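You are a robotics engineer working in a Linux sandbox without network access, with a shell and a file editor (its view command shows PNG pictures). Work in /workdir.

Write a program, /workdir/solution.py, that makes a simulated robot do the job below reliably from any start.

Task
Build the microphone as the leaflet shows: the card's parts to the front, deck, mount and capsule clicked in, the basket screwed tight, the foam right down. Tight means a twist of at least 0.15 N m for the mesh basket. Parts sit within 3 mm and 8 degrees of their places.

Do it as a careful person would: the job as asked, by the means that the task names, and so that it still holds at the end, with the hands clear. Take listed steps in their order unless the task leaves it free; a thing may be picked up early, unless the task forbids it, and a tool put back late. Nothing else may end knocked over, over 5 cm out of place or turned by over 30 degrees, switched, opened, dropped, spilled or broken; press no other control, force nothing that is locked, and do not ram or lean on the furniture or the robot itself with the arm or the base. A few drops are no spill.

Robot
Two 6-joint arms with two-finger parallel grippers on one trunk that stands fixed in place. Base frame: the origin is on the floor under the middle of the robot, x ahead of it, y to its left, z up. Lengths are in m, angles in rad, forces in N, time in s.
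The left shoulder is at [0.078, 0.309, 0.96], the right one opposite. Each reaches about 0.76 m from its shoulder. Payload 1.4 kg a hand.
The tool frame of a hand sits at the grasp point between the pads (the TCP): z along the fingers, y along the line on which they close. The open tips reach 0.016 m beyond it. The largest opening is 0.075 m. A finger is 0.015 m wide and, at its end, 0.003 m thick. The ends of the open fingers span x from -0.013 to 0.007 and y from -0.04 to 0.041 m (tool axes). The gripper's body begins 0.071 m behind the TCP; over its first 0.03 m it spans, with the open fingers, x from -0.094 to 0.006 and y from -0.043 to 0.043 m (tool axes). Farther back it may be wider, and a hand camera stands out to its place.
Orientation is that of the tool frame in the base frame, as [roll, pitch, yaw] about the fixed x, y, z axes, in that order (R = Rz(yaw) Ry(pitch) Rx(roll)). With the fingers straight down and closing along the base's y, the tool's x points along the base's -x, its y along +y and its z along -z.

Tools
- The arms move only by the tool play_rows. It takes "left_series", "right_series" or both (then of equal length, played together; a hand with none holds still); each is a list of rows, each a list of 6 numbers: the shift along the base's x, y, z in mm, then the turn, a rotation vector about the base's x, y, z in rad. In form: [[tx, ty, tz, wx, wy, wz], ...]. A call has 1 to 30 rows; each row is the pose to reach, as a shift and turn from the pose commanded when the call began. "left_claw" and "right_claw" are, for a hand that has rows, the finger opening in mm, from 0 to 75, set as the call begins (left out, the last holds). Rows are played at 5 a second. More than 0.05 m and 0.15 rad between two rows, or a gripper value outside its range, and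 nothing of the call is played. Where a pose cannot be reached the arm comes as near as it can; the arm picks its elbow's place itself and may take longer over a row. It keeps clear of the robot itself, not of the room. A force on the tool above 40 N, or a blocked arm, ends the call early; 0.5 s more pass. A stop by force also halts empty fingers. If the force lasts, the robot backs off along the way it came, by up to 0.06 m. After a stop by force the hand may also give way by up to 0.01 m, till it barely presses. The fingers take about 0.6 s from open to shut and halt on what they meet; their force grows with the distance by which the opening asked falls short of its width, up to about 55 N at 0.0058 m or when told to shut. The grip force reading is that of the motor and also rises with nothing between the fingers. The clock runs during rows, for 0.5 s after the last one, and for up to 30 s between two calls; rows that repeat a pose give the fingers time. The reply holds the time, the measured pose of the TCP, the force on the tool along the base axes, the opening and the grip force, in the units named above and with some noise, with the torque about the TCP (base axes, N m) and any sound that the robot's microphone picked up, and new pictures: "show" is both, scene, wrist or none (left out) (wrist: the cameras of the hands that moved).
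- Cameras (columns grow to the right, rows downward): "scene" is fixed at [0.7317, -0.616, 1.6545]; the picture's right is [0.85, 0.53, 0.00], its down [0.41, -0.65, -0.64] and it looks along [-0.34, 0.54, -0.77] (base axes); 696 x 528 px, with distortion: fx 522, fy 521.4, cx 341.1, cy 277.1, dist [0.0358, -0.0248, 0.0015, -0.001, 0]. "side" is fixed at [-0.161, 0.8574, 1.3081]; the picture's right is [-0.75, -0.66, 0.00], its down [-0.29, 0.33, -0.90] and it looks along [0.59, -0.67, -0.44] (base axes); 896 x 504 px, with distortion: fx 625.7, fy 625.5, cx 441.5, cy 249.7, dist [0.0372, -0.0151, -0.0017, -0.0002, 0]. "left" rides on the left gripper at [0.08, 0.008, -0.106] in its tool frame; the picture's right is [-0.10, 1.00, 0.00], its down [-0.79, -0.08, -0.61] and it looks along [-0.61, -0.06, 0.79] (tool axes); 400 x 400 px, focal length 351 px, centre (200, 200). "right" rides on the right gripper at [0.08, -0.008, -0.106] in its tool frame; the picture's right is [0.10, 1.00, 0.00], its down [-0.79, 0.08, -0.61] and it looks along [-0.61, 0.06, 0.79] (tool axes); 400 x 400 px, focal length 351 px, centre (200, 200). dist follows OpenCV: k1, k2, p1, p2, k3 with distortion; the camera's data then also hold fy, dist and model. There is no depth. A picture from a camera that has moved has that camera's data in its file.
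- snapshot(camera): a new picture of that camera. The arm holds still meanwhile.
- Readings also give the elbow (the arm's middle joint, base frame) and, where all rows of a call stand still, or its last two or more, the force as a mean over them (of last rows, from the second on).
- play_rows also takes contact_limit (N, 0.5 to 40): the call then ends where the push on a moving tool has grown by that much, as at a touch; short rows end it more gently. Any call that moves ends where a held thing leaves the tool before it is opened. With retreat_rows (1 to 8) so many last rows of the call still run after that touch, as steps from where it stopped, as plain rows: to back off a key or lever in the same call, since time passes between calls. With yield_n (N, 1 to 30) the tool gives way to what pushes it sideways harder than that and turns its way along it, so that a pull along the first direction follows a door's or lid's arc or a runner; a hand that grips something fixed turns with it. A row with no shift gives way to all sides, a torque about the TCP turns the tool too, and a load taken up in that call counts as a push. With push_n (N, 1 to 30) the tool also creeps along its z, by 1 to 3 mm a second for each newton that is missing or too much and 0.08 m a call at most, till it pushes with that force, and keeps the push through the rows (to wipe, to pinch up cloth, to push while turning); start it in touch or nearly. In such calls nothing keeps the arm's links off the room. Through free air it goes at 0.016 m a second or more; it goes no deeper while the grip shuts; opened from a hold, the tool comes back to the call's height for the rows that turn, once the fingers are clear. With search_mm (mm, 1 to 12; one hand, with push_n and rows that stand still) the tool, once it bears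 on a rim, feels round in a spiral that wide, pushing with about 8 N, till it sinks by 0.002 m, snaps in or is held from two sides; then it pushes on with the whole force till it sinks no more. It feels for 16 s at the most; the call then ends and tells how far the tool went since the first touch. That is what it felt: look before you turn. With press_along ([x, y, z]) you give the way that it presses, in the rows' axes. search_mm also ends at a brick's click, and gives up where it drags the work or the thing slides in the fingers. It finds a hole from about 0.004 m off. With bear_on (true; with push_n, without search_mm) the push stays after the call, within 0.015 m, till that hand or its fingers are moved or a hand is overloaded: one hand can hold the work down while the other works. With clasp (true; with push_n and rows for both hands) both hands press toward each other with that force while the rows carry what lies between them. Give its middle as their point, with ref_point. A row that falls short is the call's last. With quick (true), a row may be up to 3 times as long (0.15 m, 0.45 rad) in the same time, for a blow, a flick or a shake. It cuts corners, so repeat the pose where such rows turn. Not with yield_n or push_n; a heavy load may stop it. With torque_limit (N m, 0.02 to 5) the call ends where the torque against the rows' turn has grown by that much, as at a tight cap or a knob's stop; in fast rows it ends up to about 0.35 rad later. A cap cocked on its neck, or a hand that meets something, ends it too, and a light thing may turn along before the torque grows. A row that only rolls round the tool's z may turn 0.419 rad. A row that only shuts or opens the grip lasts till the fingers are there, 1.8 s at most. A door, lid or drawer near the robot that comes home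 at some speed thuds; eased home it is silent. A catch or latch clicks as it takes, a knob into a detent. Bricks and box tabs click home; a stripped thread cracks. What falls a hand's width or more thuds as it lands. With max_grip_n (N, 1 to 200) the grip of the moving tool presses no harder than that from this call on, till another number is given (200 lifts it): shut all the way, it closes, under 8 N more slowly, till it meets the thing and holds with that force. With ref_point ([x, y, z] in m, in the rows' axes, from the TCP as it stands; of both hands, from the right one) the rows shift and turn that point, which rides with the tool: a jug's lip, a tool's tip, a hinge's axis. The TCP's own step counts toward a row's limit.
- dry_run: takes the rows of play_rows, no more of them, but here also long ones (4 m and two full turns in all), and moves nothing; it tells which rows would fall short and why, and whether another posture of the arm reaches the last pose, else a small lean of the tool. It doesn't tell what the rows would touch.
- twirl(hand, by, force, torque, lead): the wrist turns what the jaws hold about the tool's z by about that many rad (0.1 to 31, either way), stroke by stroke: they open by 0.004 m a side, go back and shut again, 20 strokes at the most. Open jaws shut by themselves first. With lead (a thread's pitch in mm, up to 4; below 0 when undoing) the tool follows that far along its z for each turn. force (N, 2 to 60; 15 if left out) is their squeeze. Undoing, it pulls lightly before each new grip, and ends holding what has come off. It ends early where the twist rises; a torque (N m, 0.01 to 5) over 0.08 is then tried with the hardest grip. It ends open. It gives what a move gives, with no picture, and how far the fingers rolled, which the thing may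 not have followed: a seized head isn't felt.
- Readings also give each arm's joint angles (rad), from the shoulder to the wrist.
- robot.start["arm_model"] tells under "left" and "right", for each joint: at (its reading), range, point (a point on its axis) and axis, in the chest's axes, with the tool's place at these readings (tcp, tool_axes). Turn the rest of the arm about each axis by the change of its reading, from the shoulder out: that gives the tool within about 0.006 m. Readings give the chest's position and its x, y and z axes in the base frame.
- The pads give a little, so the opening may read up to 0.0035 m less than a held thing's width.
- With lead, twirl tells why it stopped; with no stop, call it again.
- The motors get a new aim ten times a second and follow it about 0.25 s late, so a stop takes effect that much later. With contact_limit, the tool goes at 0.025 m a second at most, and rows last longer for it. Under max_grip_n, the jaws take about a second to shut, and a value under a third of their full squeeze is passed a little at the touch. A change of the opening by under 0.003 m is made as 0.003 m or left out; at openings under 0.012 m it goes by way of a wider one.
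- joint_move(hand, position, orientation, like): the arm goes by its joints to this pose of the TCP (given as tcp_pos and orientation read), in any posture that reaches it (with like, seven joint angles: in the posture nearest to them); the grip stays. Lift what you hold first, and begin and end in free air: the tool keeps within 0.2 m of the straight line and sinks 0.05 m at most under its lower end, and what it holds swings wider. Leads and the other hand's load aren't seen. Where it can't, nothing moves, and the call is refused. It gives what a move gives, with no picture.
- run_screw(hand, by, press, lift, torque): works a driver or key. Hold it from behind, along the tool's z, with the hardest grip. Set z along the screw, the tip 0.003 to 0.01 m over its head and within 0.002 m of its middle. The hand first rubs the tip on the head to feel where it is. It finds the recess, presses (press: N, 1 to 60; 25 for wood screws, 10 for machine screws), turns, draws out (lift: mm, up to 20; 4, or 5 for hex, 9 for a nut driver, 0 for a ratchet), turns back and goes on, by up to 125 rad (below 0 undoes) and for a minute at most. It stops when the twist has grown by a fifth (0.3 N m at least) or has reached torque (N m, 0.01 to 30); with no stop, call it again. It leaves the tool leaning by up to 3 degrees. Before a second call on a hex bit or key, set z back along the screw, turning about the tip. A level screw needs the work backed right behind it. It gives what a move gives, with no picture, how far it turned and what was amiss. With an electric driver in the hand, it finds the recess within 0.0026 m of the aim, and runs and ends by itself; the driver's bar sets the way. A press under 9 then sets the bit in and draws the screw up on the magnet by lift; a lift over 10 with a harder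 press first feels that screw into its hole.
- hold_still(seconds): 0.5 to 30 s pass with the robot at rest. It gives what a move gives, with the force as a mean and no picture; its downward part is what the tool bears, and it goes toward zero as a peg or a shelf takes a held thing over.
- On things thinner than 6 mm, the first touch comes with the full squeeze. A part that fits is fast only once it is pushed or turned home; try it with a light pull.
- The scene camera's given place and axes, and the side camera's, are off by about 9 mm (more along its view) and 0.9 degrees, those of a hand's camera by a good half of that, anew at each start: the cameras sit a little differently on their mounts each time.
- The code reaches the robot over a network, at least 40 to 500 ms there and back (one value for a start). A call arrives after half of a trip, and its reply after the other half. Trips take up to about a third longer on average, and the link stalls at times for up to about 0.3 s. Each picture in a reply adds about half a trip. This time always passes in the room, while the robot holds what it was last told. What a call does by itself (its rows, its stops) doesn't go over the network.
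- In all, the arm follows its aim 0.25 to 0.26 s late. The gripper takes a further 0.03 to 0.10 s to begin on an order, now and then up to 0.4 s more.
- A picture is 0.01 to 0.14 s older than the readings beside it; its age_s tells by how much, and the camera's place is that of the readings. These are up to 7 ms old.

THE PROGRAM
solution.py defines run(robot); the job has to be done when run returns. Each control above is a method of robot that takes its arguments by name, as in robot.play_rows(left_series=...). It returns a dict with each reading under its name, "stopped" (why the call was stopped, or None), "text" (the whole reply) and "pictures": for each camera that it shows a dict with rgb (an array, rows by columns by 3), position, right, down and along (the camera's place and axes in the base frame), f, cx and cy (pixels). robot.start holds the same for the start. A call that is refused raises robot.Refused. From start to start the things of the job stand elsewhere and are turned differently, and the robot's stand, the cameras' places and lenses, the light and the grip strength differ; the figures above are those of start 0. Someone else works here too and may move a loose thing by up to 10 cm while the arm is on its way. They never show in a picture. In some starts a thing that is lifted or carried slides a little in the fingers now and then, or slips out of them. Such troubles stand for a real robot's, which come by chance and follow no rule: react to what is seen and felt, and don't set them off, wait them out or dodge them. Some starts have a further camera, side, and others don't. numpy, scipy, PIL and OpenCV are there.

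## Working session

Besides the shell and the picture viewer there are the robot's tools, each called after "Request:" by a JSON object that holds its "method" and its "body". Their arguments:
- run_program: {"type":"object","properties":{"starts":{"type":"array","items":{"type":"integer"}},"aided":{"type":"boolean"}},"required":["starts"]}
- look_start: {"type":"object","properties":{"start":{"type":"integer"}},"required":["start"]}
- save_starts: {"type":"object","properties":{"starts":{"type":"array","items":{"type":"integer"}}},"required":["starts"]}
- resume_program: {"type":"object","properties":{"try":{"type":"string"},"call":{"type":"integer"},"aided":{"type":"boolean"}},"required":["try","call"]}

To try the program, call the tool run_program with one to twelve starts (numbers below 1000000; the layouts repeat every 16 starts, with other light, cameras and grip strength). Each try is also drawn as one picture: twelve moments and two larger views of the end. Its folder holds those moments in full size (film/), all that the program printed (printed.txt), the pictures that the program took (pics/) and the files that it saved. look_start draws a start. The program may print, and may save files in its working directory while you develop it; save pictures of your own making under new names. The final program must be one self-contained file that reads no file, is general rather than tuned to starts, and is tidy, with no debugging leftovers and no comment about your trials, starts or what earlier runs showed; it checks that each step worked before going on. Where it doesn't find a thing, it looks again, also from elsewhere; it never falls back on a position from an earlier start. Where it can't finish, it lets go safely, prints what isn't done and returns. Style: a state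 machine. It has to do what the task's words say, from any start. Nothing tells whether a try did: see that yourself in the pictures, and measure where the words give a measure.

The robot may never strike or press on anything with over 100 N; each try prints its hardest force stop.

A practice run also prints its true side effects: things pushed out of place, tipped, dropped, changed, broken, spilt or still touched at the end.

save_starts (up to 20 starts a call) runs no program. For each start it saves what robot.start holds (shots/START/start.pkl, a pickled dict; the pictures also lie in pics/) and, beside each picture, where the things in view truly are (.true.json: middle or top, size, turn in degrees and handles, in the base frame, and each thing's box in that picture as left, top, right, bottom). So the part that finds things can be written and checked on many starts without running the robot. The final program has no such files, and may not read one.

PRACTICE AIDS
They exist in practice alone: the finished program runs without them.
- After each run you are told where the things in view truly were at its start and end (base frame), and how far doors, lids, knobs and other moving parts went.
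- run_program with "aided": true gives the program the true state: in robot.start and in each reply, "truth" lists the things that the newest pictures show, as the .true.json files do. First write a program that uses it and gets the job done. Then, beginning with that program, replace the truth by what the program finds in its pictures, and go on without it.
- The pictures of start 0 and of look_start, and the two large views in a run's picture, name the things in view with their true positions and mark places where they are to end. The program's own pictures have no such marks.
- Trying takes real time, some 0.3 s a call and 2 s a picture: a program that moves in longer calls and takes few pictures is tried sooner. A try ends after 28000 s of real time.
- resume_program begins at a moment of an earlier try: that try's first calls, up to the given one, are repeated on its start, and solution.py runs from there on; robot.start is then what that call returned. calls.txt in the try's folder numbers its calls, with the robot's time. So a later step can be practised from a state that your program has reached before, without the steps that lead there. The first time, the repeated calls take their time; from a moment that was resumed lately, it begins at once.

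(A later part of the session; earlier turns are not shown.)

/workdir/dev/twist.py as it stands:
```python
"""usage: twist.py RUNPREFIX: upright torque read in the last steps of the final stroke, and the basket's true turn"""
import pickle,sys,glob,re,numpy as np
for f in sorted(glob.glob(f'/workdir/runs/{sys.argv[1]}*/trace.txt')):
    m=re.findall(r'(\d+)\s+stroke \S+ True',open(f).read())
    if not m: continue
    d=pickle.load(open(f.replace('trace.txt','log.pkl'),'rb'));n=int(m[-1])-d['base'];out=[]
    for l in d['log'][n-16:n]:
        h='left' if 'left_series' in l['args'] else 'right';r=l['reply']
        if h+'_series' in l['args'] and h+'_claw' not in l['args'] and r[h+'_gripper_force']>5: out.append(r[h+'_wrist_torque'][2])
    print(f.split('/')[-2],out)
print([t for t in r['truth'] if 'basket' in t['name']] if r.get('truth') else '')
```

Request:
{"method": "run_program", "body": {"starts": [113,114,115,119,124,126], "aided": true}}

```text
start 113: the program ran to its end; ended at 1962 s after 879 calls; force stops 0; side effects: none; picture: runs/065_start113/film.png
truly, at the start (base frame, m): microphone foot middle [0.489, 0.031, 0.833], turned -15.0 degrees; circuit card middle [0.495, 0.178, 0.774], turned 69.0 degrees; body tube middle [0.437, 0.233, 0.809], turned -11.0 degrees; foam hood middle [0.483, -0.203, 0.801], turned -51.0 degrees; capsule deck middle [0.591, 0.204, 0.78], turned -103.0 degrees; capsule mount middle [0.486, 0.225, 0.783], turned -92.0 degrees; microphone capsule middle [0.474, -0.125, 0.794], turned -92.0 degrees; mesh basket middle [0.573, -0.114, 0.792], turned 99.0 degrees; microphone kit board middle [0.523, 0.003, 0.779], turned -92.0 degrees; microphone leaflet middle [0.539, 0.558, 0.893], turned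 -88.0 degrees; cable tester test button middle [0.692, 0.295, 0.807], slid to -0.0 (shut 0.0, open 0.002); disc writer verify button middle [0.68, -0.453, 0.802], slid to -0.0 (shut 0.0, open 0.002)
truly, at the end (base frame, m): microphone foot middle [0.491, -0.013, 0.833], turned 85.0 degrees; body tube middle [0.491, -0.013, 0.857], turned -102.0 degrees; foam hood middle [0.492, -0.013, 0.955], turned -23.0 degrees; capsule deck middle [0.491, -0.013, 0.902], turned -97.0 degrees; capsule mount middle [0.491, -0.013, 0.916], turned -95.0 degrees; microphone capsule middle [0.491, -0.013, 0.944], turned -95.0 degrees; mesh basket middle [0.491, -0.013, 0.942], turned -143.0 degrees; microphone leaflet middle [0.539, 0.558, 0.893], turned -88.0 degrees
truly, parts that move: cable tester test button slides from 0 (shut) to 2 (open) mm: -0 at the start, -0 to -0 on the way, -0 at the end; disc writer verify button slides from 0 (shut) to 2 (open) mm: -0 at the start, -0 to -0 on the way, -0 at the end; cassette deck rewind button slides from 0 (shut) to 2 (open) mm: -0 at the start, -0 to -0 on the way, -0 at the end; cassette deck play button slides from 0 (shut) to 2 (open) mm: -0 at the start, -0 to -0 on the way, -0 at the end; cassette deck power switch turns from 0 (shut) to 50 (open) degrees: 0 at the start, 0 to 0 on the way, 0 at the end; cassette deck forward button slides from 0 (shut) to 2 (open) mm: -0 at the start, -0 to -0 on the way, -0 at the end; cassette deck stop button slides from 0 (shut) to 2 (open) mm: -0 at the start, -0 to -0 on the way, -0 at the end; cassette deck dub button slides from 0 (shut) to 2 (open) mm: -0 at the start, -0 to -0 on the way, -0 at the end
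take: the fingers do not get round the basket
take: the fingers do not get round the basket
take: a move ended early (stopped in row 1 (right hand): the held thing left the tool; the commanded pose is now the measured one)
The microphone is built.

start 114: the program ran to its end; ended at 1716 s after 653 calls; force stops 0; side effects: none; picture: runs/065_start114/film.png
truly, at the start (base frame, m): microphone foot middle [0.479, 0.009, 0.833], turned 154.0 degrees; circuit card middle [0.399, 0.129, 0.802], turned -90.0 degrees; body tube middle [0.54, 0.362, 0.786], turned -1.0 degrees; foam hood middle [0.487, -0.21, 0.801], turned 17.0 degrees; capsule deck middle [0.49, 0.218, 0.78], turned -90.0 degrees; capsule mount middle [0.405, 0.218, 0.783], turned -90.0 degrees; microphone capsule middle [0.419, -0.163, 0.774], turned -123.0 degrees; mesh basket middle [0.493, -0.137, 0.804], turned -90.0 degrees; microphone kit board middle [0.449, -0.002, 0.779], turned -90.0 degrees; cassette deck power switch middle [0.659, 0.16, 0.835], turned to 0.0 degrees (shut 0.0, open 50.0); cable tester test button middle [0.642, 0.345, 0.807], slid to -0.0 (shut 0.0, open 0.002); cassette deck rewind button middle [0.645, 0.085, 0.826], slid to -0.0 (shut 0.0, open 0.002); microphone leaflet middle [0.465, 0.574, 0.893], turned -94.0 degrees; disc writer verify button middle [0.63, -0.403, 0.802], slid to -0.0 (shut 0.0, open 0.002); cassette deck play button middle [0.645, 0.045, 0.826], slid to -0.0 (shut 0.0, open 0.002); disc writer write button middle [0.63, -0.287, 0.802], slid to -0.0 (shut 0.0, open 0.002)
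truly, at the end (base frame, m): microphone foot middle [0.413, -0.005, 0.833], turned -93.0 degrees; circuit card middle [0.407, -0.004, 0.856], turned -93.0 degrees; body tube middle [0.412, -0.004, 0.857], turned 152.0 degrees; foam hood middle [0.413, -0.004, 0.955], turned 73.0 degrees; capsule deck middle [0.413, -0.005, 0.902], turned -93.0 degrees; capsule mount middle [0.413, -0.005, 0.916], turned -93.0 degrees; microphone capsule middle [0.413, -0.005, 0.944], turned 87.0 degrees; mesh basket middle [0.413, -0.005, 0.942], turned -119.0 degrees; microphone leaflet middle [0.465, 0.574, 0.893], turned -94.0 degrees; cable tester test button middle [0.642, 0.345, 0.807], slid to -0.0 (shut 0.0, open 0.002); disc writer verify button middle [0.63, -0.403, 0.802], slid to -0.0 (shut 0.0, open 0.002); disc writer write button middle [0.63, -0.287, 0.802], slid to -0.0 (shut 0.0, open 0.002)
truly, parts that move: cassette deck power switch turns from 0 (shut) to 50 (open) degrees: 0 at the start, 0 to 0 on the way, 0 at the end; cable tester test button slides from 0 (shut) to 2 (open) mm: -0 at the start, -0 to -0 on the way, -0 at the end; cassette deck rewind button slides from 0 (shut) to 2 (open) mm: -0 at the start, -0 to -0 on the way, -0 at the end; disc writer verify button slides from 0 (shut) to 2 (open) mm: -0 at the start, -0 to -0 on the way, -0 at the end; cassette deck play button slides from 0 (shut) to 2 (open) mm: -0 at the start, -0 to -0 on the way, -0 at the end; disc writer write button slides from 0 (shut) to 2 (open) mm: -0 at the start, -0 to -0 on the way, -0 at the end; cassette deck forward button slides from 0 (shut) to 2 (open) mm: -0 at the start, -0 to -0 on the way, -0 at the end; cassette deck stop button slides from 0 (shut) to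 2 (open) mm: -0 at the start, -0 to -0 on the way, -0 at the end
insert: a move ended early (stopped in row 5 (right hand): the held thing left the tool; the commanded pose is now the measured one)
The microphone is built.

start 115: the program ran to its end; ended at 1457 s after 646 calls; force stops 0; side effects: none; picture: runs/065_start115/film.png
truly, at the start (base frame, m): microphone foot middle [0.376, -0.025, 0.833], turned 149.0 degrees; circuit card middle [0.348, 0.095, 0.802], turned -89.0 degrees; body tube middle [0.491, -0.006, 0.809], turned 98.0 degrees; foam hood middle [0.383, -0.31, 0.801], turned -147.0 degrees; capsule deck middle [0.437, 0.187, 0.78], turned -89.0 degrees; capsule mount middle [0.337, 0.198, 0.774], turned 3.0 degrees; microphone capsule middle [0.33, -0.177, 0.774], turned 137.0 degrees; mesh basket middle [0.451, -0.168, 0.804], turned -89.0 degrees; microphone kit board middle [0.402, -0.034, 0.779], turned -89.0 degrees; cassette deck rewind button middle [0.595, 0.085, 0.826], slid to -0.0 (shut 0.0, open 0.002); cassette deck power switch middle [0.609, 0.16, 0.835], turned to 0.0 degrees (shut 0.0, open 50.0); cassette deck play button middle [0.595, 0.045, 0.826], slid to -0.0 (shut 0.0, open 0.002); cassette deck dub button middle [0.595, -0.075, 0.826], slid to -0.0 (shut 0.0, open 0.002); cassette deck input knob middle [0.61, -0.145, 0.831], turned to 162.0 degrees (shut 0.0, open 270.0); cassette deck forward button middle [0.595, 0.005, 0.826], slid to -0.0 (shut 0.0, open 0.002); cassette deck stop button middle [0.595, -0.035, 0.826], slid to -0.0 (shut 0.0, open 0.002)
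truly, at the end (base frame, m): microphone foot middle [0.364, -0.006, 0.833], turned -91.0 degrees; circuit card middle [0.358, -0.006, 0.856], turned -91.0 degrees; body tube middle [0.364, -0.006, 0.857], turned 129.0 degrees; foam hood middle [0.364, -0.006, 0.955], turned -167.0 degrees; capsule deck middle [0.364, -0.006, 0.902], turned -91.0 degrees; capsule mount middle [0.364, -0.006, 0.916], turned 89.0 degrees; microphone capsule middle [0.364, -0.006, 0.944], turned 89.0 degrees; mesh basket middle [0.364, -0.006, 0.942], turned -47.0 degrees; microphone leaflet middle [0.429, 0.55, 0.893], turned -89.0 degrees; disc writer verify button middle [0.58, -0.403, 0.802], slid to -0.0 (shut 0.0, open 0.002); disc writer write button middle [0.58, -0.287, 0.802], slid to -0.0 (shut 0.0, open 0.002); cable tester test button middle [0.592, 0.345, 0.807], slid to -0.0 (shut 0.0, open 0.002); red test lead first plug middle [0.57, 0.516, 0.766], turned 180.0 degrees; drum sampler erase button middle [0.585, -0.575, 0.807], slid to -0.0 (shut 0.0, open 0.002); microphone kit board middle [0.402, -0.033, 0.779], turned -89.0 degrees
truly, parts that move: cassette deck rewind button slides from 0 (shut) to 2 (open) mm: -0 at the start, -0 to -0 on the way, -0 at the end; cassette deck power switch turns from 0 (shut) to 50 (open) degrees: 0 at the start, 0 to 0 on the way, 0 at the end; cassette deck play button slides from 0 (shut) to 2 (open) mm: -0 at the start, -0 to -0 on the way, -0 at the end; cassette deck dub button slides from 0 (shut) to 2 (open) mm: -0 at the start, -0 to -0 on the way, -0 at the end; cassette deck input knob turns from 0 (shut) to 270 (open) degrees: 162 at the start, 162 to 162 on the way, 162 at the end; cassette deck forward button slides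 from 0 (shut) to 2 (open) mm: -0 at the start, -0 to -0 on the way, -0 at the end; cassette deck stop button slides from 0 (shut) to 2 (open) mm: -0 at the start, -0 to -0 on the way, -0 at the end; disc writer verify button slides from 0 (shut) to 2 (open) mm: -0 at the start, -0 to -0 on the way, -0 at the end
The microphone is built.

start 119: the program ran to its end; ended at 1639 s after 728 calls; force stops 0; side effects: none; picture: runs/065_start119/film.png
truly, at the start (base frame, m): microphone foot middle [0.542, -0.051, 0.833], turned -177.0 degrees; circuit card middle [0.458, 0.024, 0.774], turned -53.0 degrees; body tube middle [0.419, -0.11, 0.809], turned -13.0 degrees; foam hood middle [0.493, -0.271, 0.801], turned -159.0 degrees; capsule deck middle [0.543, 0.186, 0.78], turned -88.0 degrees; capsule mount middle [0.468, 0.168, 0.774], turned 162.0 degrees; microphone capsule middle [0.473, -0.167, 0.794], turned -88.0 degrees; mesh basket middle [0.561, -0.149, 0.792], turned 162.0 degrees; microphone kit board middle [0.513, -0.035, 0.779], turned -88.0 degrees
truly, at the end (base frame, m): microphone foot middle [0.505, -0.051, 0.833], turned 91.0 degrees; circuit card middle [0.511, -0.051, 0.856], turned 91.0 degrees; body tube middle [0.505, -0.051, 0.857], turned 58.0 degrees; foam hood middle [0.505, -0.052, 0.955], turned -130.0 degrees; capsule deck middle [0.505, -0.051, 0.902], turned -91.0 degrees; capsule mount middle [0.505, -0.051, 0.916], turned 90.0 degrees; microphone capsule middle [0.505, -0.051, 0.944], turned -91.0 degrees; mesh basket middle [0.505, -0.051, 0.942], turned -101.0 degrees; microphone leaflet middle [0.536, 0.479, 0.893], turned -87.0 degrees
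truly, parts that move: cassette deck rewind button slides from 0 (shut) to 2 (open) mm: -0 at the start, -0 to -0 on the way, -0 at the end; cassette deck play button slides from 0 (shut) to 2 (open) mm: -0 at the start, -0 to -0 on the way, -0 at the end; cassette deck power switch turns from 0 (shut) to 50 (open) degrees: 0 at the start, 0 to 0 on the way, 0 at the end; cassette deck forward button slides from 0 (shut) to 2 (open) mm: -0 at the start, -0 to -0 on the way, -0 at the end; cassette deck stop button slides from 0 (shut) to 2 (open) mm: -0 at the start, -0 to -0 on the way, -0 at the end; cassette deck dub button slides from 0 (shut) to 2 (open) mm: -0 at the start, -0 to -0 on the way, -0 at the end; cable tester test button slides from 0 (shut) to 2 (open) mm: -0 at the start, -0 to -0 on the way, -0 at the end; cassette deck input knob turns from 0 (shut) to 270 (open) degrees: 162 at the start, 162 to 162 on the way, 162 at the end
insert: a move ended early (stopped in row 2 (right hand): the held thing left the tool; the commanded pose is now the measured one)
The microphone is built.

start 124: the program ran to its end; ended at 2150 s after 991 calls; force stops 0; side effects: none; picture: runs/065_start124/film.png
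truly, at the start (base frame, m): microphone foot middle [0.558, -0.101, 0.833], turned 120.0 degrees; circuit card middle [0.436, -0.007, 0.774], turned -5.0 degrees; body tube middle [0.597, 0.022, 0.809], turned -42.0 degrees; foam hood middle [0.497, -0.385, 0.801], turned 48.0 degrees; capsule deck middle [0.525, 0.116, 0.78], turned 18.0 degrees; capsule mount middle [0.447, 0.105, 0.774], turned 136.0 degrees; microphone capsule middle [0.464, -0.246, 0.794], turned -90.0 degrees; mesh basket middle [0.534, -0.268, 0.792], turned 9.0 degrees; microphone kit board middle [0.509, -0.116, 0.779], turned -90.0 degrees
truly, at the end (base frame, m): microphone foot middle [0.472, -0.115, 0.833], turned 88.0 degrees; circuit card middle [0.478, -0.116, 0.856], turned 88.0 degrees; body tube middle [0.472, -0.116, 0.857], turned -75.0 degrees; foam hood middle [0.472, -0.115, 0.955], turned 81.0 degrees; capsule deck middle [0.472, -0.116, 0.902], turned 85.0 degrees; capsule mount middle [0.472, -0.116, 0.916], turned 86.0 degrees; microphone capsule middle [0.472, -0.116, 0.944], turned -93.0 degrees; mesh basket middle [0.472, -0.116, 0.942], turned 101.0 degrees; microphone leaflet middle [0.535, 0.437, 0.893], turned -93.0 degrees
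truly, parts that move: cassette deck power switch turns from 0 (shut) to 50 (open) degrees: 0 at the start, 0 to 0 on the way, 0 at the end; cassette deck rewind button slides from 0 (shut) to 2 (open) mm: -0 at the start, -0 to -0 on the way, -0 at the end; cassette deck play button slides from 0 (shut) to 2 (open) mm: -0 at the start, -0 to -0 on the way, -0 at the end; cable tester test button slides from 0 (shut) to 2 (open) mm: -0 at the start, -0 to -0 on the way, -0 at the end; cassette deck forward button slides from 0 (shut) to 2 (open) mm: -0 at the start, -0 to -0 on the way, -0 at the end; cassette deck stop button slides from 0 (shut) to 2 (open) mm: -0 at the start, -0 to -0 on the way, -0 at the end; cassette deck dub button slides from 0 (shut) to 2 (open) mm: -0 at the start, -0 to -0 on the way, -0 at the end; battery drawer slides from 0 (shut) to 336 (open) mm: 0 at the start, 0 to 0 on the way, 0 at the end
take: the deck is not where it was expected
insert: the deck does not go in
insert: the deck does not come into line
The microphone is built.

start 126: the program ran to its end; ended at 1496 s after 671 calls; force stops 0; side effects: none; picture: runs/065_start126/film.png
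truly, at the start (base frame, m): microphone foot middle [0.376, -0.085, 0.833], turned 110.0 degrees; circuit card middle [0.351, 0.038, 0.787], turned 129.0 degrees; body tube middle [0.454, 0.033, 0.809], turned -91.0 degrees; foam hood middle [0.339, -0.35, 0.801], turned 80.0 degrees; capsule deck middle [0.451, 0.118, 0.78], turned -91.0 degrees; capsule mount middle [0.366, 0.12, 0.783], turned -91.0 degrees; microphone capsule middle [0.359, -0.23, 0.794], turned -91.0 degrees; mesh basket middle [0.45, -0.212, 0.792], turned 111.0 degrees; microphone kit board middle [0.407, -0.101, 0.779], turned -91.0 degrees; cassette deck dub button middle [0.595, -0.125, 0.826], slid to -0.0 (shut 0.0, open 0.002); cassette deck stop button middle [0.595, -0.085, 0.826], slid to -0.0 (shut 0.0, open 0.002); cassette deck input knob middle [0.61, -0.195, 0.831], turned to 162.0 degrees (shut 0.0, open 270.0); cassette deck forward button middle [0.595, -0.045, 0.826], slid to -0.0 (shut 0.0, open 0.002); cassette deck rewind button middle [0.595, 0.035, 0.826], slid to -0.0 (shut 0.0, open 0.002); cassette deck play button middle [0.595, -0.005, 0.826], slid to -0.0 (shut 0.0, open 0.002); cassette deck power switch middle [0.609, 0.11, 0.835], turned to 0.0 degrees (shut 0.0, open 50.0)
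truly, at the end (base frame, m): microphone foot middle [0.372, -0.073, 0.833], turned 87.0 degrees; circuit card middle [0.378, -0.073, 0.856], turned 87.0 degrees; body tube middle [0.371, -0.073, 0.857], turned -47.0 degrees; foam hood middle [0.373, -0.071, 0.955], turned 43.0 degrees; capsule deck middle [0.372, -0.072, 0.902], turned -93.0 degrees; capsule mount middle [0.372, -0.072, 0.916], turned -92.0 degrees; microphone capsule middle [0.372, -0.072, 0.944], turned -92.0 degrees; mesh basket middle [0.372, -0.072, 0.942], turned 153.0 degrees; microphone leaflet middle [0.416, 0.537, 0.893], turned -95.0 degrees; disc writer write button middle [0.58, -0.337, 0.802], slid to -0.0 (shut 0.0, open 0.002); disc writer verify button middle [0.58, -0.453, 0.802], slid to -0.0 (shut 0.0, open 0.002); microphone kit board middle [0.407, -0.101, 0.779], turned -91.0 degrees; cable tester test button middle [0.592, 0.295, 0.807], slid to -0.0 (shut 0.0, open 0.002); red test lead first plug middle [0.57, 0.466, 0.766], turned 180.0 degrees; cassette deck input knob middle [0.61, -0.195, 0.831], turned to 162.0 degrees (shut 0.0, open 270.0)
truly, parts that move: cassette deck dub button slides from 0 (shut) to 2 (open) mm: -0 at the start, -0 to -0 on the way, -0 at the end; cassette deck stop button slides from 0 (shut) to 2 (open) mm: -0 at the start, -0 to -0 on the way, -0 at the end; cassette deck input knob turns from 0 (shut) to 270 (open) degrees: 162 at the start, 162 to 162 on the way, 162 at the end; cassette deck forward button slides from 0 (shut) to 2 (open) mm: -0 at the start, -0 to -0 on the way, -0 at the end; cassette deck rewind button slides from 0 (shut) to 2 (open) mm: -0 at the start, -0 to -0 on the way, -0 at the end; cassette deck play button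 slides from 0 (shut) to 2 (open) mm: -0 at the start, -0 to -0 on the way, -0 at the end; cassette deck power switch turns from 0 (shut) to 50 (open) degrees: 0 at the start, 0 to 0 on the way, 0 at the end; disc writer write button slides from 0 (shut) to 2 (open) mm: -0 at the start, -0 to -0 on the way, -0 at the end
insert: a move ended early (stopped in row 11 (left hand): the held thing left the tool; the commanded pose is now the measured one)
The microphone is built.
```

```bash
cd /workdir; python3 dev/sum.py 065 | grep -E "^0|TROUBLE|pop|MOVED|LEANT|STOP" | cut -c1-170; python3 dev/twist.py 065 | cut -c1-150; grep -h " ex .* card .*TRUE" runs/065_start113/trace.txt | tail -1 | cut -c1-200
```

```text
065_start113 878 
  32 foot: l30w37>mat [52 MOVED mesh basket [-7. -1. 0.]] 
  371 basket: r90w45* [385 MOVED mesh basket [9. 2. 0.]] [388 MOVED mesh basket [ 3. 0. -1.]] [390 MOVED mesh basket [7. 1. 1.]] [395 MOVED mesh basket [-3. -1. 0.]] [395
  836 foam: r40w58 [851 STOP stopped in row 1 (right hand): the held thing left the tool; the comma] [852 TROUBLE a move ended early (stopped in row 1 (right hand): the h
065_start114 651 
  257 mount: l20w16 [267 MOVED capsule mount [ 0. -2. 1.]] p18 p21 <283 snap> p24 =xy[0. 0.] z132 yaw0 tilt0 
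  592 foam: r30w58 [607 STOP stopped in row 5 (right hand): the held thing left the tool; the comma] [608 TROUBLE a move ended early (stopped in row 5 (right hand): the h
065_start115 644 
  340 basket: r20w45 =xy[0. 0.] z141 yaw44 tilt0 s s s <473 pop> <476 snap> s s s s s <555 pop> <558 snap> s TIGHT(18.8: 30 30 29 36 48 deck0) =xy[0. 0.] z138 yaw44 tilt0
  590 foam: r20w58 [602 STOP stopped in row 1 (right hand): the held thing left the tool; the comma] =xy[0. 0.] z154 yaw-76 tilt0
065_start119 727 
  32 foot: r50w37>mat [44 MOVED mesh basket [-1. -2. 0.]] r30w37>mat 
  130 tube: r30w46 [144 MOVED body tube [-1. -2. 0.]] =xy[0. 0.] z48 yaw-32 tilt0 
  679 foam: r40w58 [690 STOP stopped in row 1 (right hand): the held thing left the tool; the comma] [690 MOVED foam hood [ 0. -2. 0.]] [699 STOP stopped in row 2 (right 
065_start124 990 
  34 foot: r30w37>mat [46 MOVED mesh basket [ 0. -2. 0.]] 
  131 tube: l40w46 [149 MOVED body tube [0. 2. 0.]] =xy[0. 0.] z48 yaw-161 tilt0 
  198 deck: l40w46* [202 MOVED capsule deck [ 11. -58. 0.]] [205 TROUBLE the deck is not where it was expected] find(deck agr0.90 err[ 6.8  6.6 -0.7]) l40w46* [238 MOVED 
  599 basket: r130w45>mat [602 MOVED mesh basket [ 1. -4. 0.]] l90w45* =xy[0. 0.] z141 yaw14 tilt0 s s s s s s s s s s s <913 pop> <916 snap> s TIGHT(19.2: 19 18 23 34 48
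  936 foam: r30w58 [948 STOP stopped in row 1 (right hand): the held thing left the tool; the comma] =xy[0. 0.] z154 yaw-7 tilt0
065_start126 669 
  199 deck: l20w46 [218 STOP stopped in row 11 (left hand): the held thing left the tool; the comma] [219 TROUBLE a move ended early (stopped in row 11 (left hand): the h
  354 basket: r60w45* =xy[-1. 3.] z143 yaw75 tilt1 <427 pop> <430 snap> s s s s s s s s s s s s TIGHT(19.1: 26 29 29 37 55 deck0) =xy[0. 1.] z138 yaw66 tilt0 
  637 foam: r30w58 [652 STOP stopped in row 1 (right hand): the held thing left the tool; the comma] =xy[1. 2.] z154 yaw-44 tilt0
065_start113 [0.05, 0.16, 0.21, 0.21, 0.21, 0.18, 0.28, 0.24, 0.27, 0.53, 0.19]
065_start114 [0.17, 0.2, 0.07, 0.23, 0.27, 0.25, 0.26, 0.2, 0.37, 0.48, 0.17]
065_start115 [0.1, 0.14, 0.12, 0.11, 0.17, 0.16, 0.17, 0.21, 0.23, 0.27, 0.25, 0.25, 0.25, 0.4, 0.07]
065_start119 [0.16, 0.23, 0.26, 0.23, 0.33, 0.3, 0.32, 0.26, 0.25, 0.18, 0.12, 0.1, 0.25, 0.37, 0.08]
065_start124 [0.03, 0.2, 0.2, 0.29, 0.18, 0.17, 0.2, 0.22, 0.22, 0.34, 0.41, 0.17]
065_start126 [0.14, 0.14, 0.18, 0.19, 0.27, 0.27, 0.24, 0.24, 0.34, 0.5, 0.16]
[{'name': 'mesh basket', 'centre': [0.372, -0.072, 0.942], 'size': [0.046, 0.046, 0.07], 'yaw': 153.0, 'tilt': 0, 'foot_top_z': [0.907, 0.977]}]
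132   ex T card 100/70/34 91/93/543 d[  1.1  -0.4 -56.9  -1.5  -0.8  -0.2] off[-0.5 -0.5  0.5][-0.7  1.6  0.2] TRUE xy[ 6. -1.] z54 yaw0 tilt0
```

```bash
cd /workdir && awk '/CHOOSE deck/&&!s{s=1} s{print} /NEXT_PART deck/{exit}' runs/065_start124/trace.txt | cut -c1-50,51-215 | sed -E 's/ [0-9]+\/[0-9]+\/[0-9]+ [0-9]+\/[0-9]+\/[0-9]+ d\[/ d[/' | head -70
```

```text
198 CHOOSE deck t468
198   move left cost7.9 w46 lean40 through=False goal=None
198 TAKE deck t468
202 MOVED capsule deck [ 11. -58.   0.]
204   ex  deck 11/76/316 d[ 0.7 -0.2 -0.   0.   0.   1.1] 
205   ex T deck 17/75/275 d[22.6 28.8  0.  -0.  -0.  15.8] 
205 TROUBLE the deck is not where it was expected
205 RECOVER deck t487
208 LOCATE deck t497
219   find deck agr0.90 odds1.40 n7072 at[542.8  64.6 779.3] up[ 0. -0. 10.] err[ 6.8  6.6 -0.7]
219 CHOOSE deck t526
219   move left cost7.9 w46 lean40 through=False goal=None
219 TAKE deck t526
226   ex  deck 76/84/353 d[-0.4 -0.1  0.3 -0.  -0.1 -3.2] 
238 MOVED capsule deck [ 1. -6.  0.]
238   taken w43.2/45.6 dev[-0.   0.   0.1]
239 INSERT deck t573
243   ex  deck 61/67/472 90/92/296 d[-0.8 -0.3 -1.  -0.   1.5  1.4] off[ 0.9 -2.4 16.9][ 1.3 -1.8 -0.9] TRUE xy[ 9. -3.] z136 yaw-17 tilt1
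253   ex  deck 60/65/483 83/90/289 d[-1.1 -0.   1.3  0.1 -2.8  0.4] off[-5.  -2.8 15.7][-3.   2.3 -0.6] TRUE xy[ 8. -8.] z133 yaw-17 tilt6
263   ex  deck 61/65/472 84/92/268 d[-0.3  0.1 -0.4  0.1 -1.4  0.4] off[-0.4 -0.6 10.6][-2.2  0.8  0.8] TRUE xy[ 6. -4.] z129 yaw-15 tilt3
267   ex  deck 59/66/472 83/92/261 d[ 0.3 -0.1 -0.5  0.4  0.   0.1] off[ 0.1  0.1 10.9][-1.2 -0.1  0.5] TRUE xy[ 6. -3.] z130 yaw-15 tilt2
268     sink 0 h7.6
269     press 3 h7.9
270     press 6 h7.9
273     sink 10 h8.4
283   ex  deck 59/67/469 85/91/253 d[-0.8 -0.1  0.9  0.3 -0.3 -0. ] off[-1.  -0.2  8.8][-0.4  0.2 -0.2] TRUE xy[ 5. -4.] z128 yaw-16 tilt1
291   ex  deck 60/67/466 87/92/247 d[-1.   0.4  1.5 -0.4 -0.2  0.1] off[-1.1 -1.7  7.7][-0.7 -0.2 -0.3] TRUE xy[ 5. -4.] z128 yaw-16 tilt1
296   ex  deck 69/69/480 84/91/254 d[-1.8  0.3  2.4  0.1 -0.7 -0. ] off[-1.4 -2.8  8.8][-0.9  0.6  0.2] TRUE xy[ 4. -3.] z129 yaw-15 tilt2
305   ex  deck 69/69/472 81/93/260 d[-0.9 -0.1  1.1  0.3 -0.5  0. ] off[-0.6 -1.5  9.6][-0.8  0.9  0.2] TRUE xy[ 1. -1.] z131 yaw-15 tilt1
306     sink 0 h5.0
307     press 3 h5.4
308     press 6 h5.3
310     sink 10 h5.7
321   ex  deck 68/69/484 84/92/271 d[-0.1  0.2  0.1 -0.2  0.2  0.5] off[-1.2 -1.2 11.4][-0.6  0.5  0.1] TRUE xy[ 1. -2.] z133 yaw-15 tilt1
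331   ex  deck 68/68/484 84/92/263 d[ 0.2  0.  -0.2  0.1  0.5  0.1] off[-2.3 -1.1 12.8][-0.2  0.5 -0.3] TRUE xy[ 1. -3.] z134 yaw-15 tilt1
341   ex  deck 71/68/476 80/90/254 d[-0.  -0.   0.   0.1 -0.   0.2] off[-0.6  0.3  9.7][ 0.   0.1 -0.3] TRUE xy[-1. -1.] z131 yaw-15 tilt1
342     sink 0 h5.5
343     press 3 h5.8
344     press 6 h6.2
346     sink 10 h6.5
357   ex  deck 69/68/487 81/91/242 d[-0.3 -0.1  0.1  0.3 -1.1  0.1] off[-0.6  0.6  9.1][-1.   0.7 -0.7] TRUE xy[-1. -1.] z130 yaw-15 tilt1
360   ex  deck 71/68/487 81/91/248 d[ 0.2  0.1 -0.2  0.   0.1  0.4] off[-0.6  0.7  9.1][-0.7  0.9 -0.4] TRUE xy[-1. -1.] z130 yaw-14 tilt2
364   ex  deck 71/67/492 88/92/254 d[-0.1 -0.   0.1  0.2 -0.1  0.2] off[ 0.3 -1.1  9.9][-1.2  0.8 -0.2] TRUE xy[1. 0.] z131 yaw-14 tilt1
373   ex  deck 68/68/486 85/92/254 d[-0.1 -0.1  0.2  0.4 -0.  -0. ] off[-0.5  0.1  9.1][-0.8  1.3 -0.5] TRUE xy[ 0. -1.] z130 yaw-14 tilt2
374     sink 0 h4.7
375     press 3 h5.2
376     press 6 h5.2
378     sink 10 h10.4
378 TROUBLE the deck does not go in
378 RECOVER deck t813
380   ex  deck 69/67/350 d[ 0.2 -0.1 -0.3  0.3  0.2  0.1] off[ 0.   1.3 10.6][-0.5  1.3 -0.7] TRUE xy[-1.  0.] z131 yaw-14 tilt2
381 LOCATE deck t817
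381 CHOOSE deck t817
381   move left cost10.7 w43 lean35 through=False goal=None
381 TAKE deck t817
381 INSERT deck t817
385   ex  deck 69/68/493 86/92/303 d[-0.   0.1 -0.   0.1 -0.3  0.5] off[ 2.7 -0.2 16.3][ 0.3 -0.3 -0.3] TRUE xy[0. 2.] z138 yaw-13 tilt1
395   ex  deck 71/68/476 84/92/278 d[ 0.1  0.  -0.1  0.2  0.4  0.3] off[-2.2 -0.9 12.9][-0.7 -0.2 -0.6] TRUE xy[ 0. -3.] z135 yaw-13 tilt0
405   ex  deck 74/67/484 87/90/262 d[-0.3 -0.1  0.4  0.4 -0.4  0.4] off[ 0.6 -0.6  8.7][-0.8 -0.6 -0.7] TRUE xy[0. 0.] z131 yaw-12 tilt0
415   ex  deck 70/67/488 82/92/257 d[ 0.2  0.  -0.2  0.2  0.2  0.3] off[ 0.9  0.  11.8][-0.5 -0.1  0.1] TRUE xy[-1.  0.] z134 yaw-11 tilt0
425   ex  deck 75/68/484 84/91/296 d[-0.  -0.  -0.1  0.4 -0.1  0.1] off[-7.  -3.9 21.7][-1.4  2.1 -0.6] TRUE xy[ 3. -7.] z142 yaw-12 tilt2
425 TROUBLE the deck does not come into line
425 RECOVER deck t885
427   ex  deck 70/67/355 d[ 0.3 -0.  -0.3  0.2  0.3 -0.1] off[-6.8 -2.9 23.2][-1.2  2.1 -0.6] TRUE xy[ 3. -7.] z143 yaw-12 tilt2
428 LOCATE deck t891
428 CHOOSE deck t891
428   move left cost2.0 w43 lean35 through=False goal=(array([547.2,  10.5, 769. ]), array([ 0.,  0., 10.]))
428 TAKE deck t891
428 SET_DOWN deck t891
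430   ex  deck 78/90/352 d[-0.3 -0.   0.5  0.2 -0.2  0.3] 
```

```bash
cd /workdir; cat b.sh; wc -l src/*; ls runs | tail -8
```

```text
#!/bin/bash
# usage: b.sh [statefile [extra.py]] -> traced build;  b.sh final -> plain build
cd /workdir
if [ "$1" = final ]; then cat src/m*.py > solution.py; else
cat src/m*.py dev/trace.py > solution.py
if [ -n "$1" ] && [ "$1" != - ]; then python3 -c "
import base64,sys,pickle;b=open('$1','rb').read();print('import base64\nSTATE=pickle.loads(base64.b64decode(%r))'%base64.b64encode(b));print('calls',pickle.loads(b)['calls'],file=sys.stderr)" >> solution.py; else echo "STATE=None" >> solution.py; fi
[ -n "$2" ] && cat $2 >> solution.py
fi
cd /tmp; python3 -c "exec(open('/workdir/solution.py').read())"
   177 src/m1_geom.py
   238 src/m2_arm.py
   209 src/m3_plan.py
   148 src/m4_shapes.py
   347 src/m5_vision.py
   208 src/m6_parts.py
   304 src/m7_find.py
   248 src/m8_bench.py
   260 src/m9_choose.py
   230 src/ma_hands.py
   150 src/mb_scout.py
   294 src/mc_fitter.py
   210 src/md_job.py
  3023 total
063_start110
064_start110
065_start113
065_start114
065_start115
065_start119
065_start124
065_start126
```

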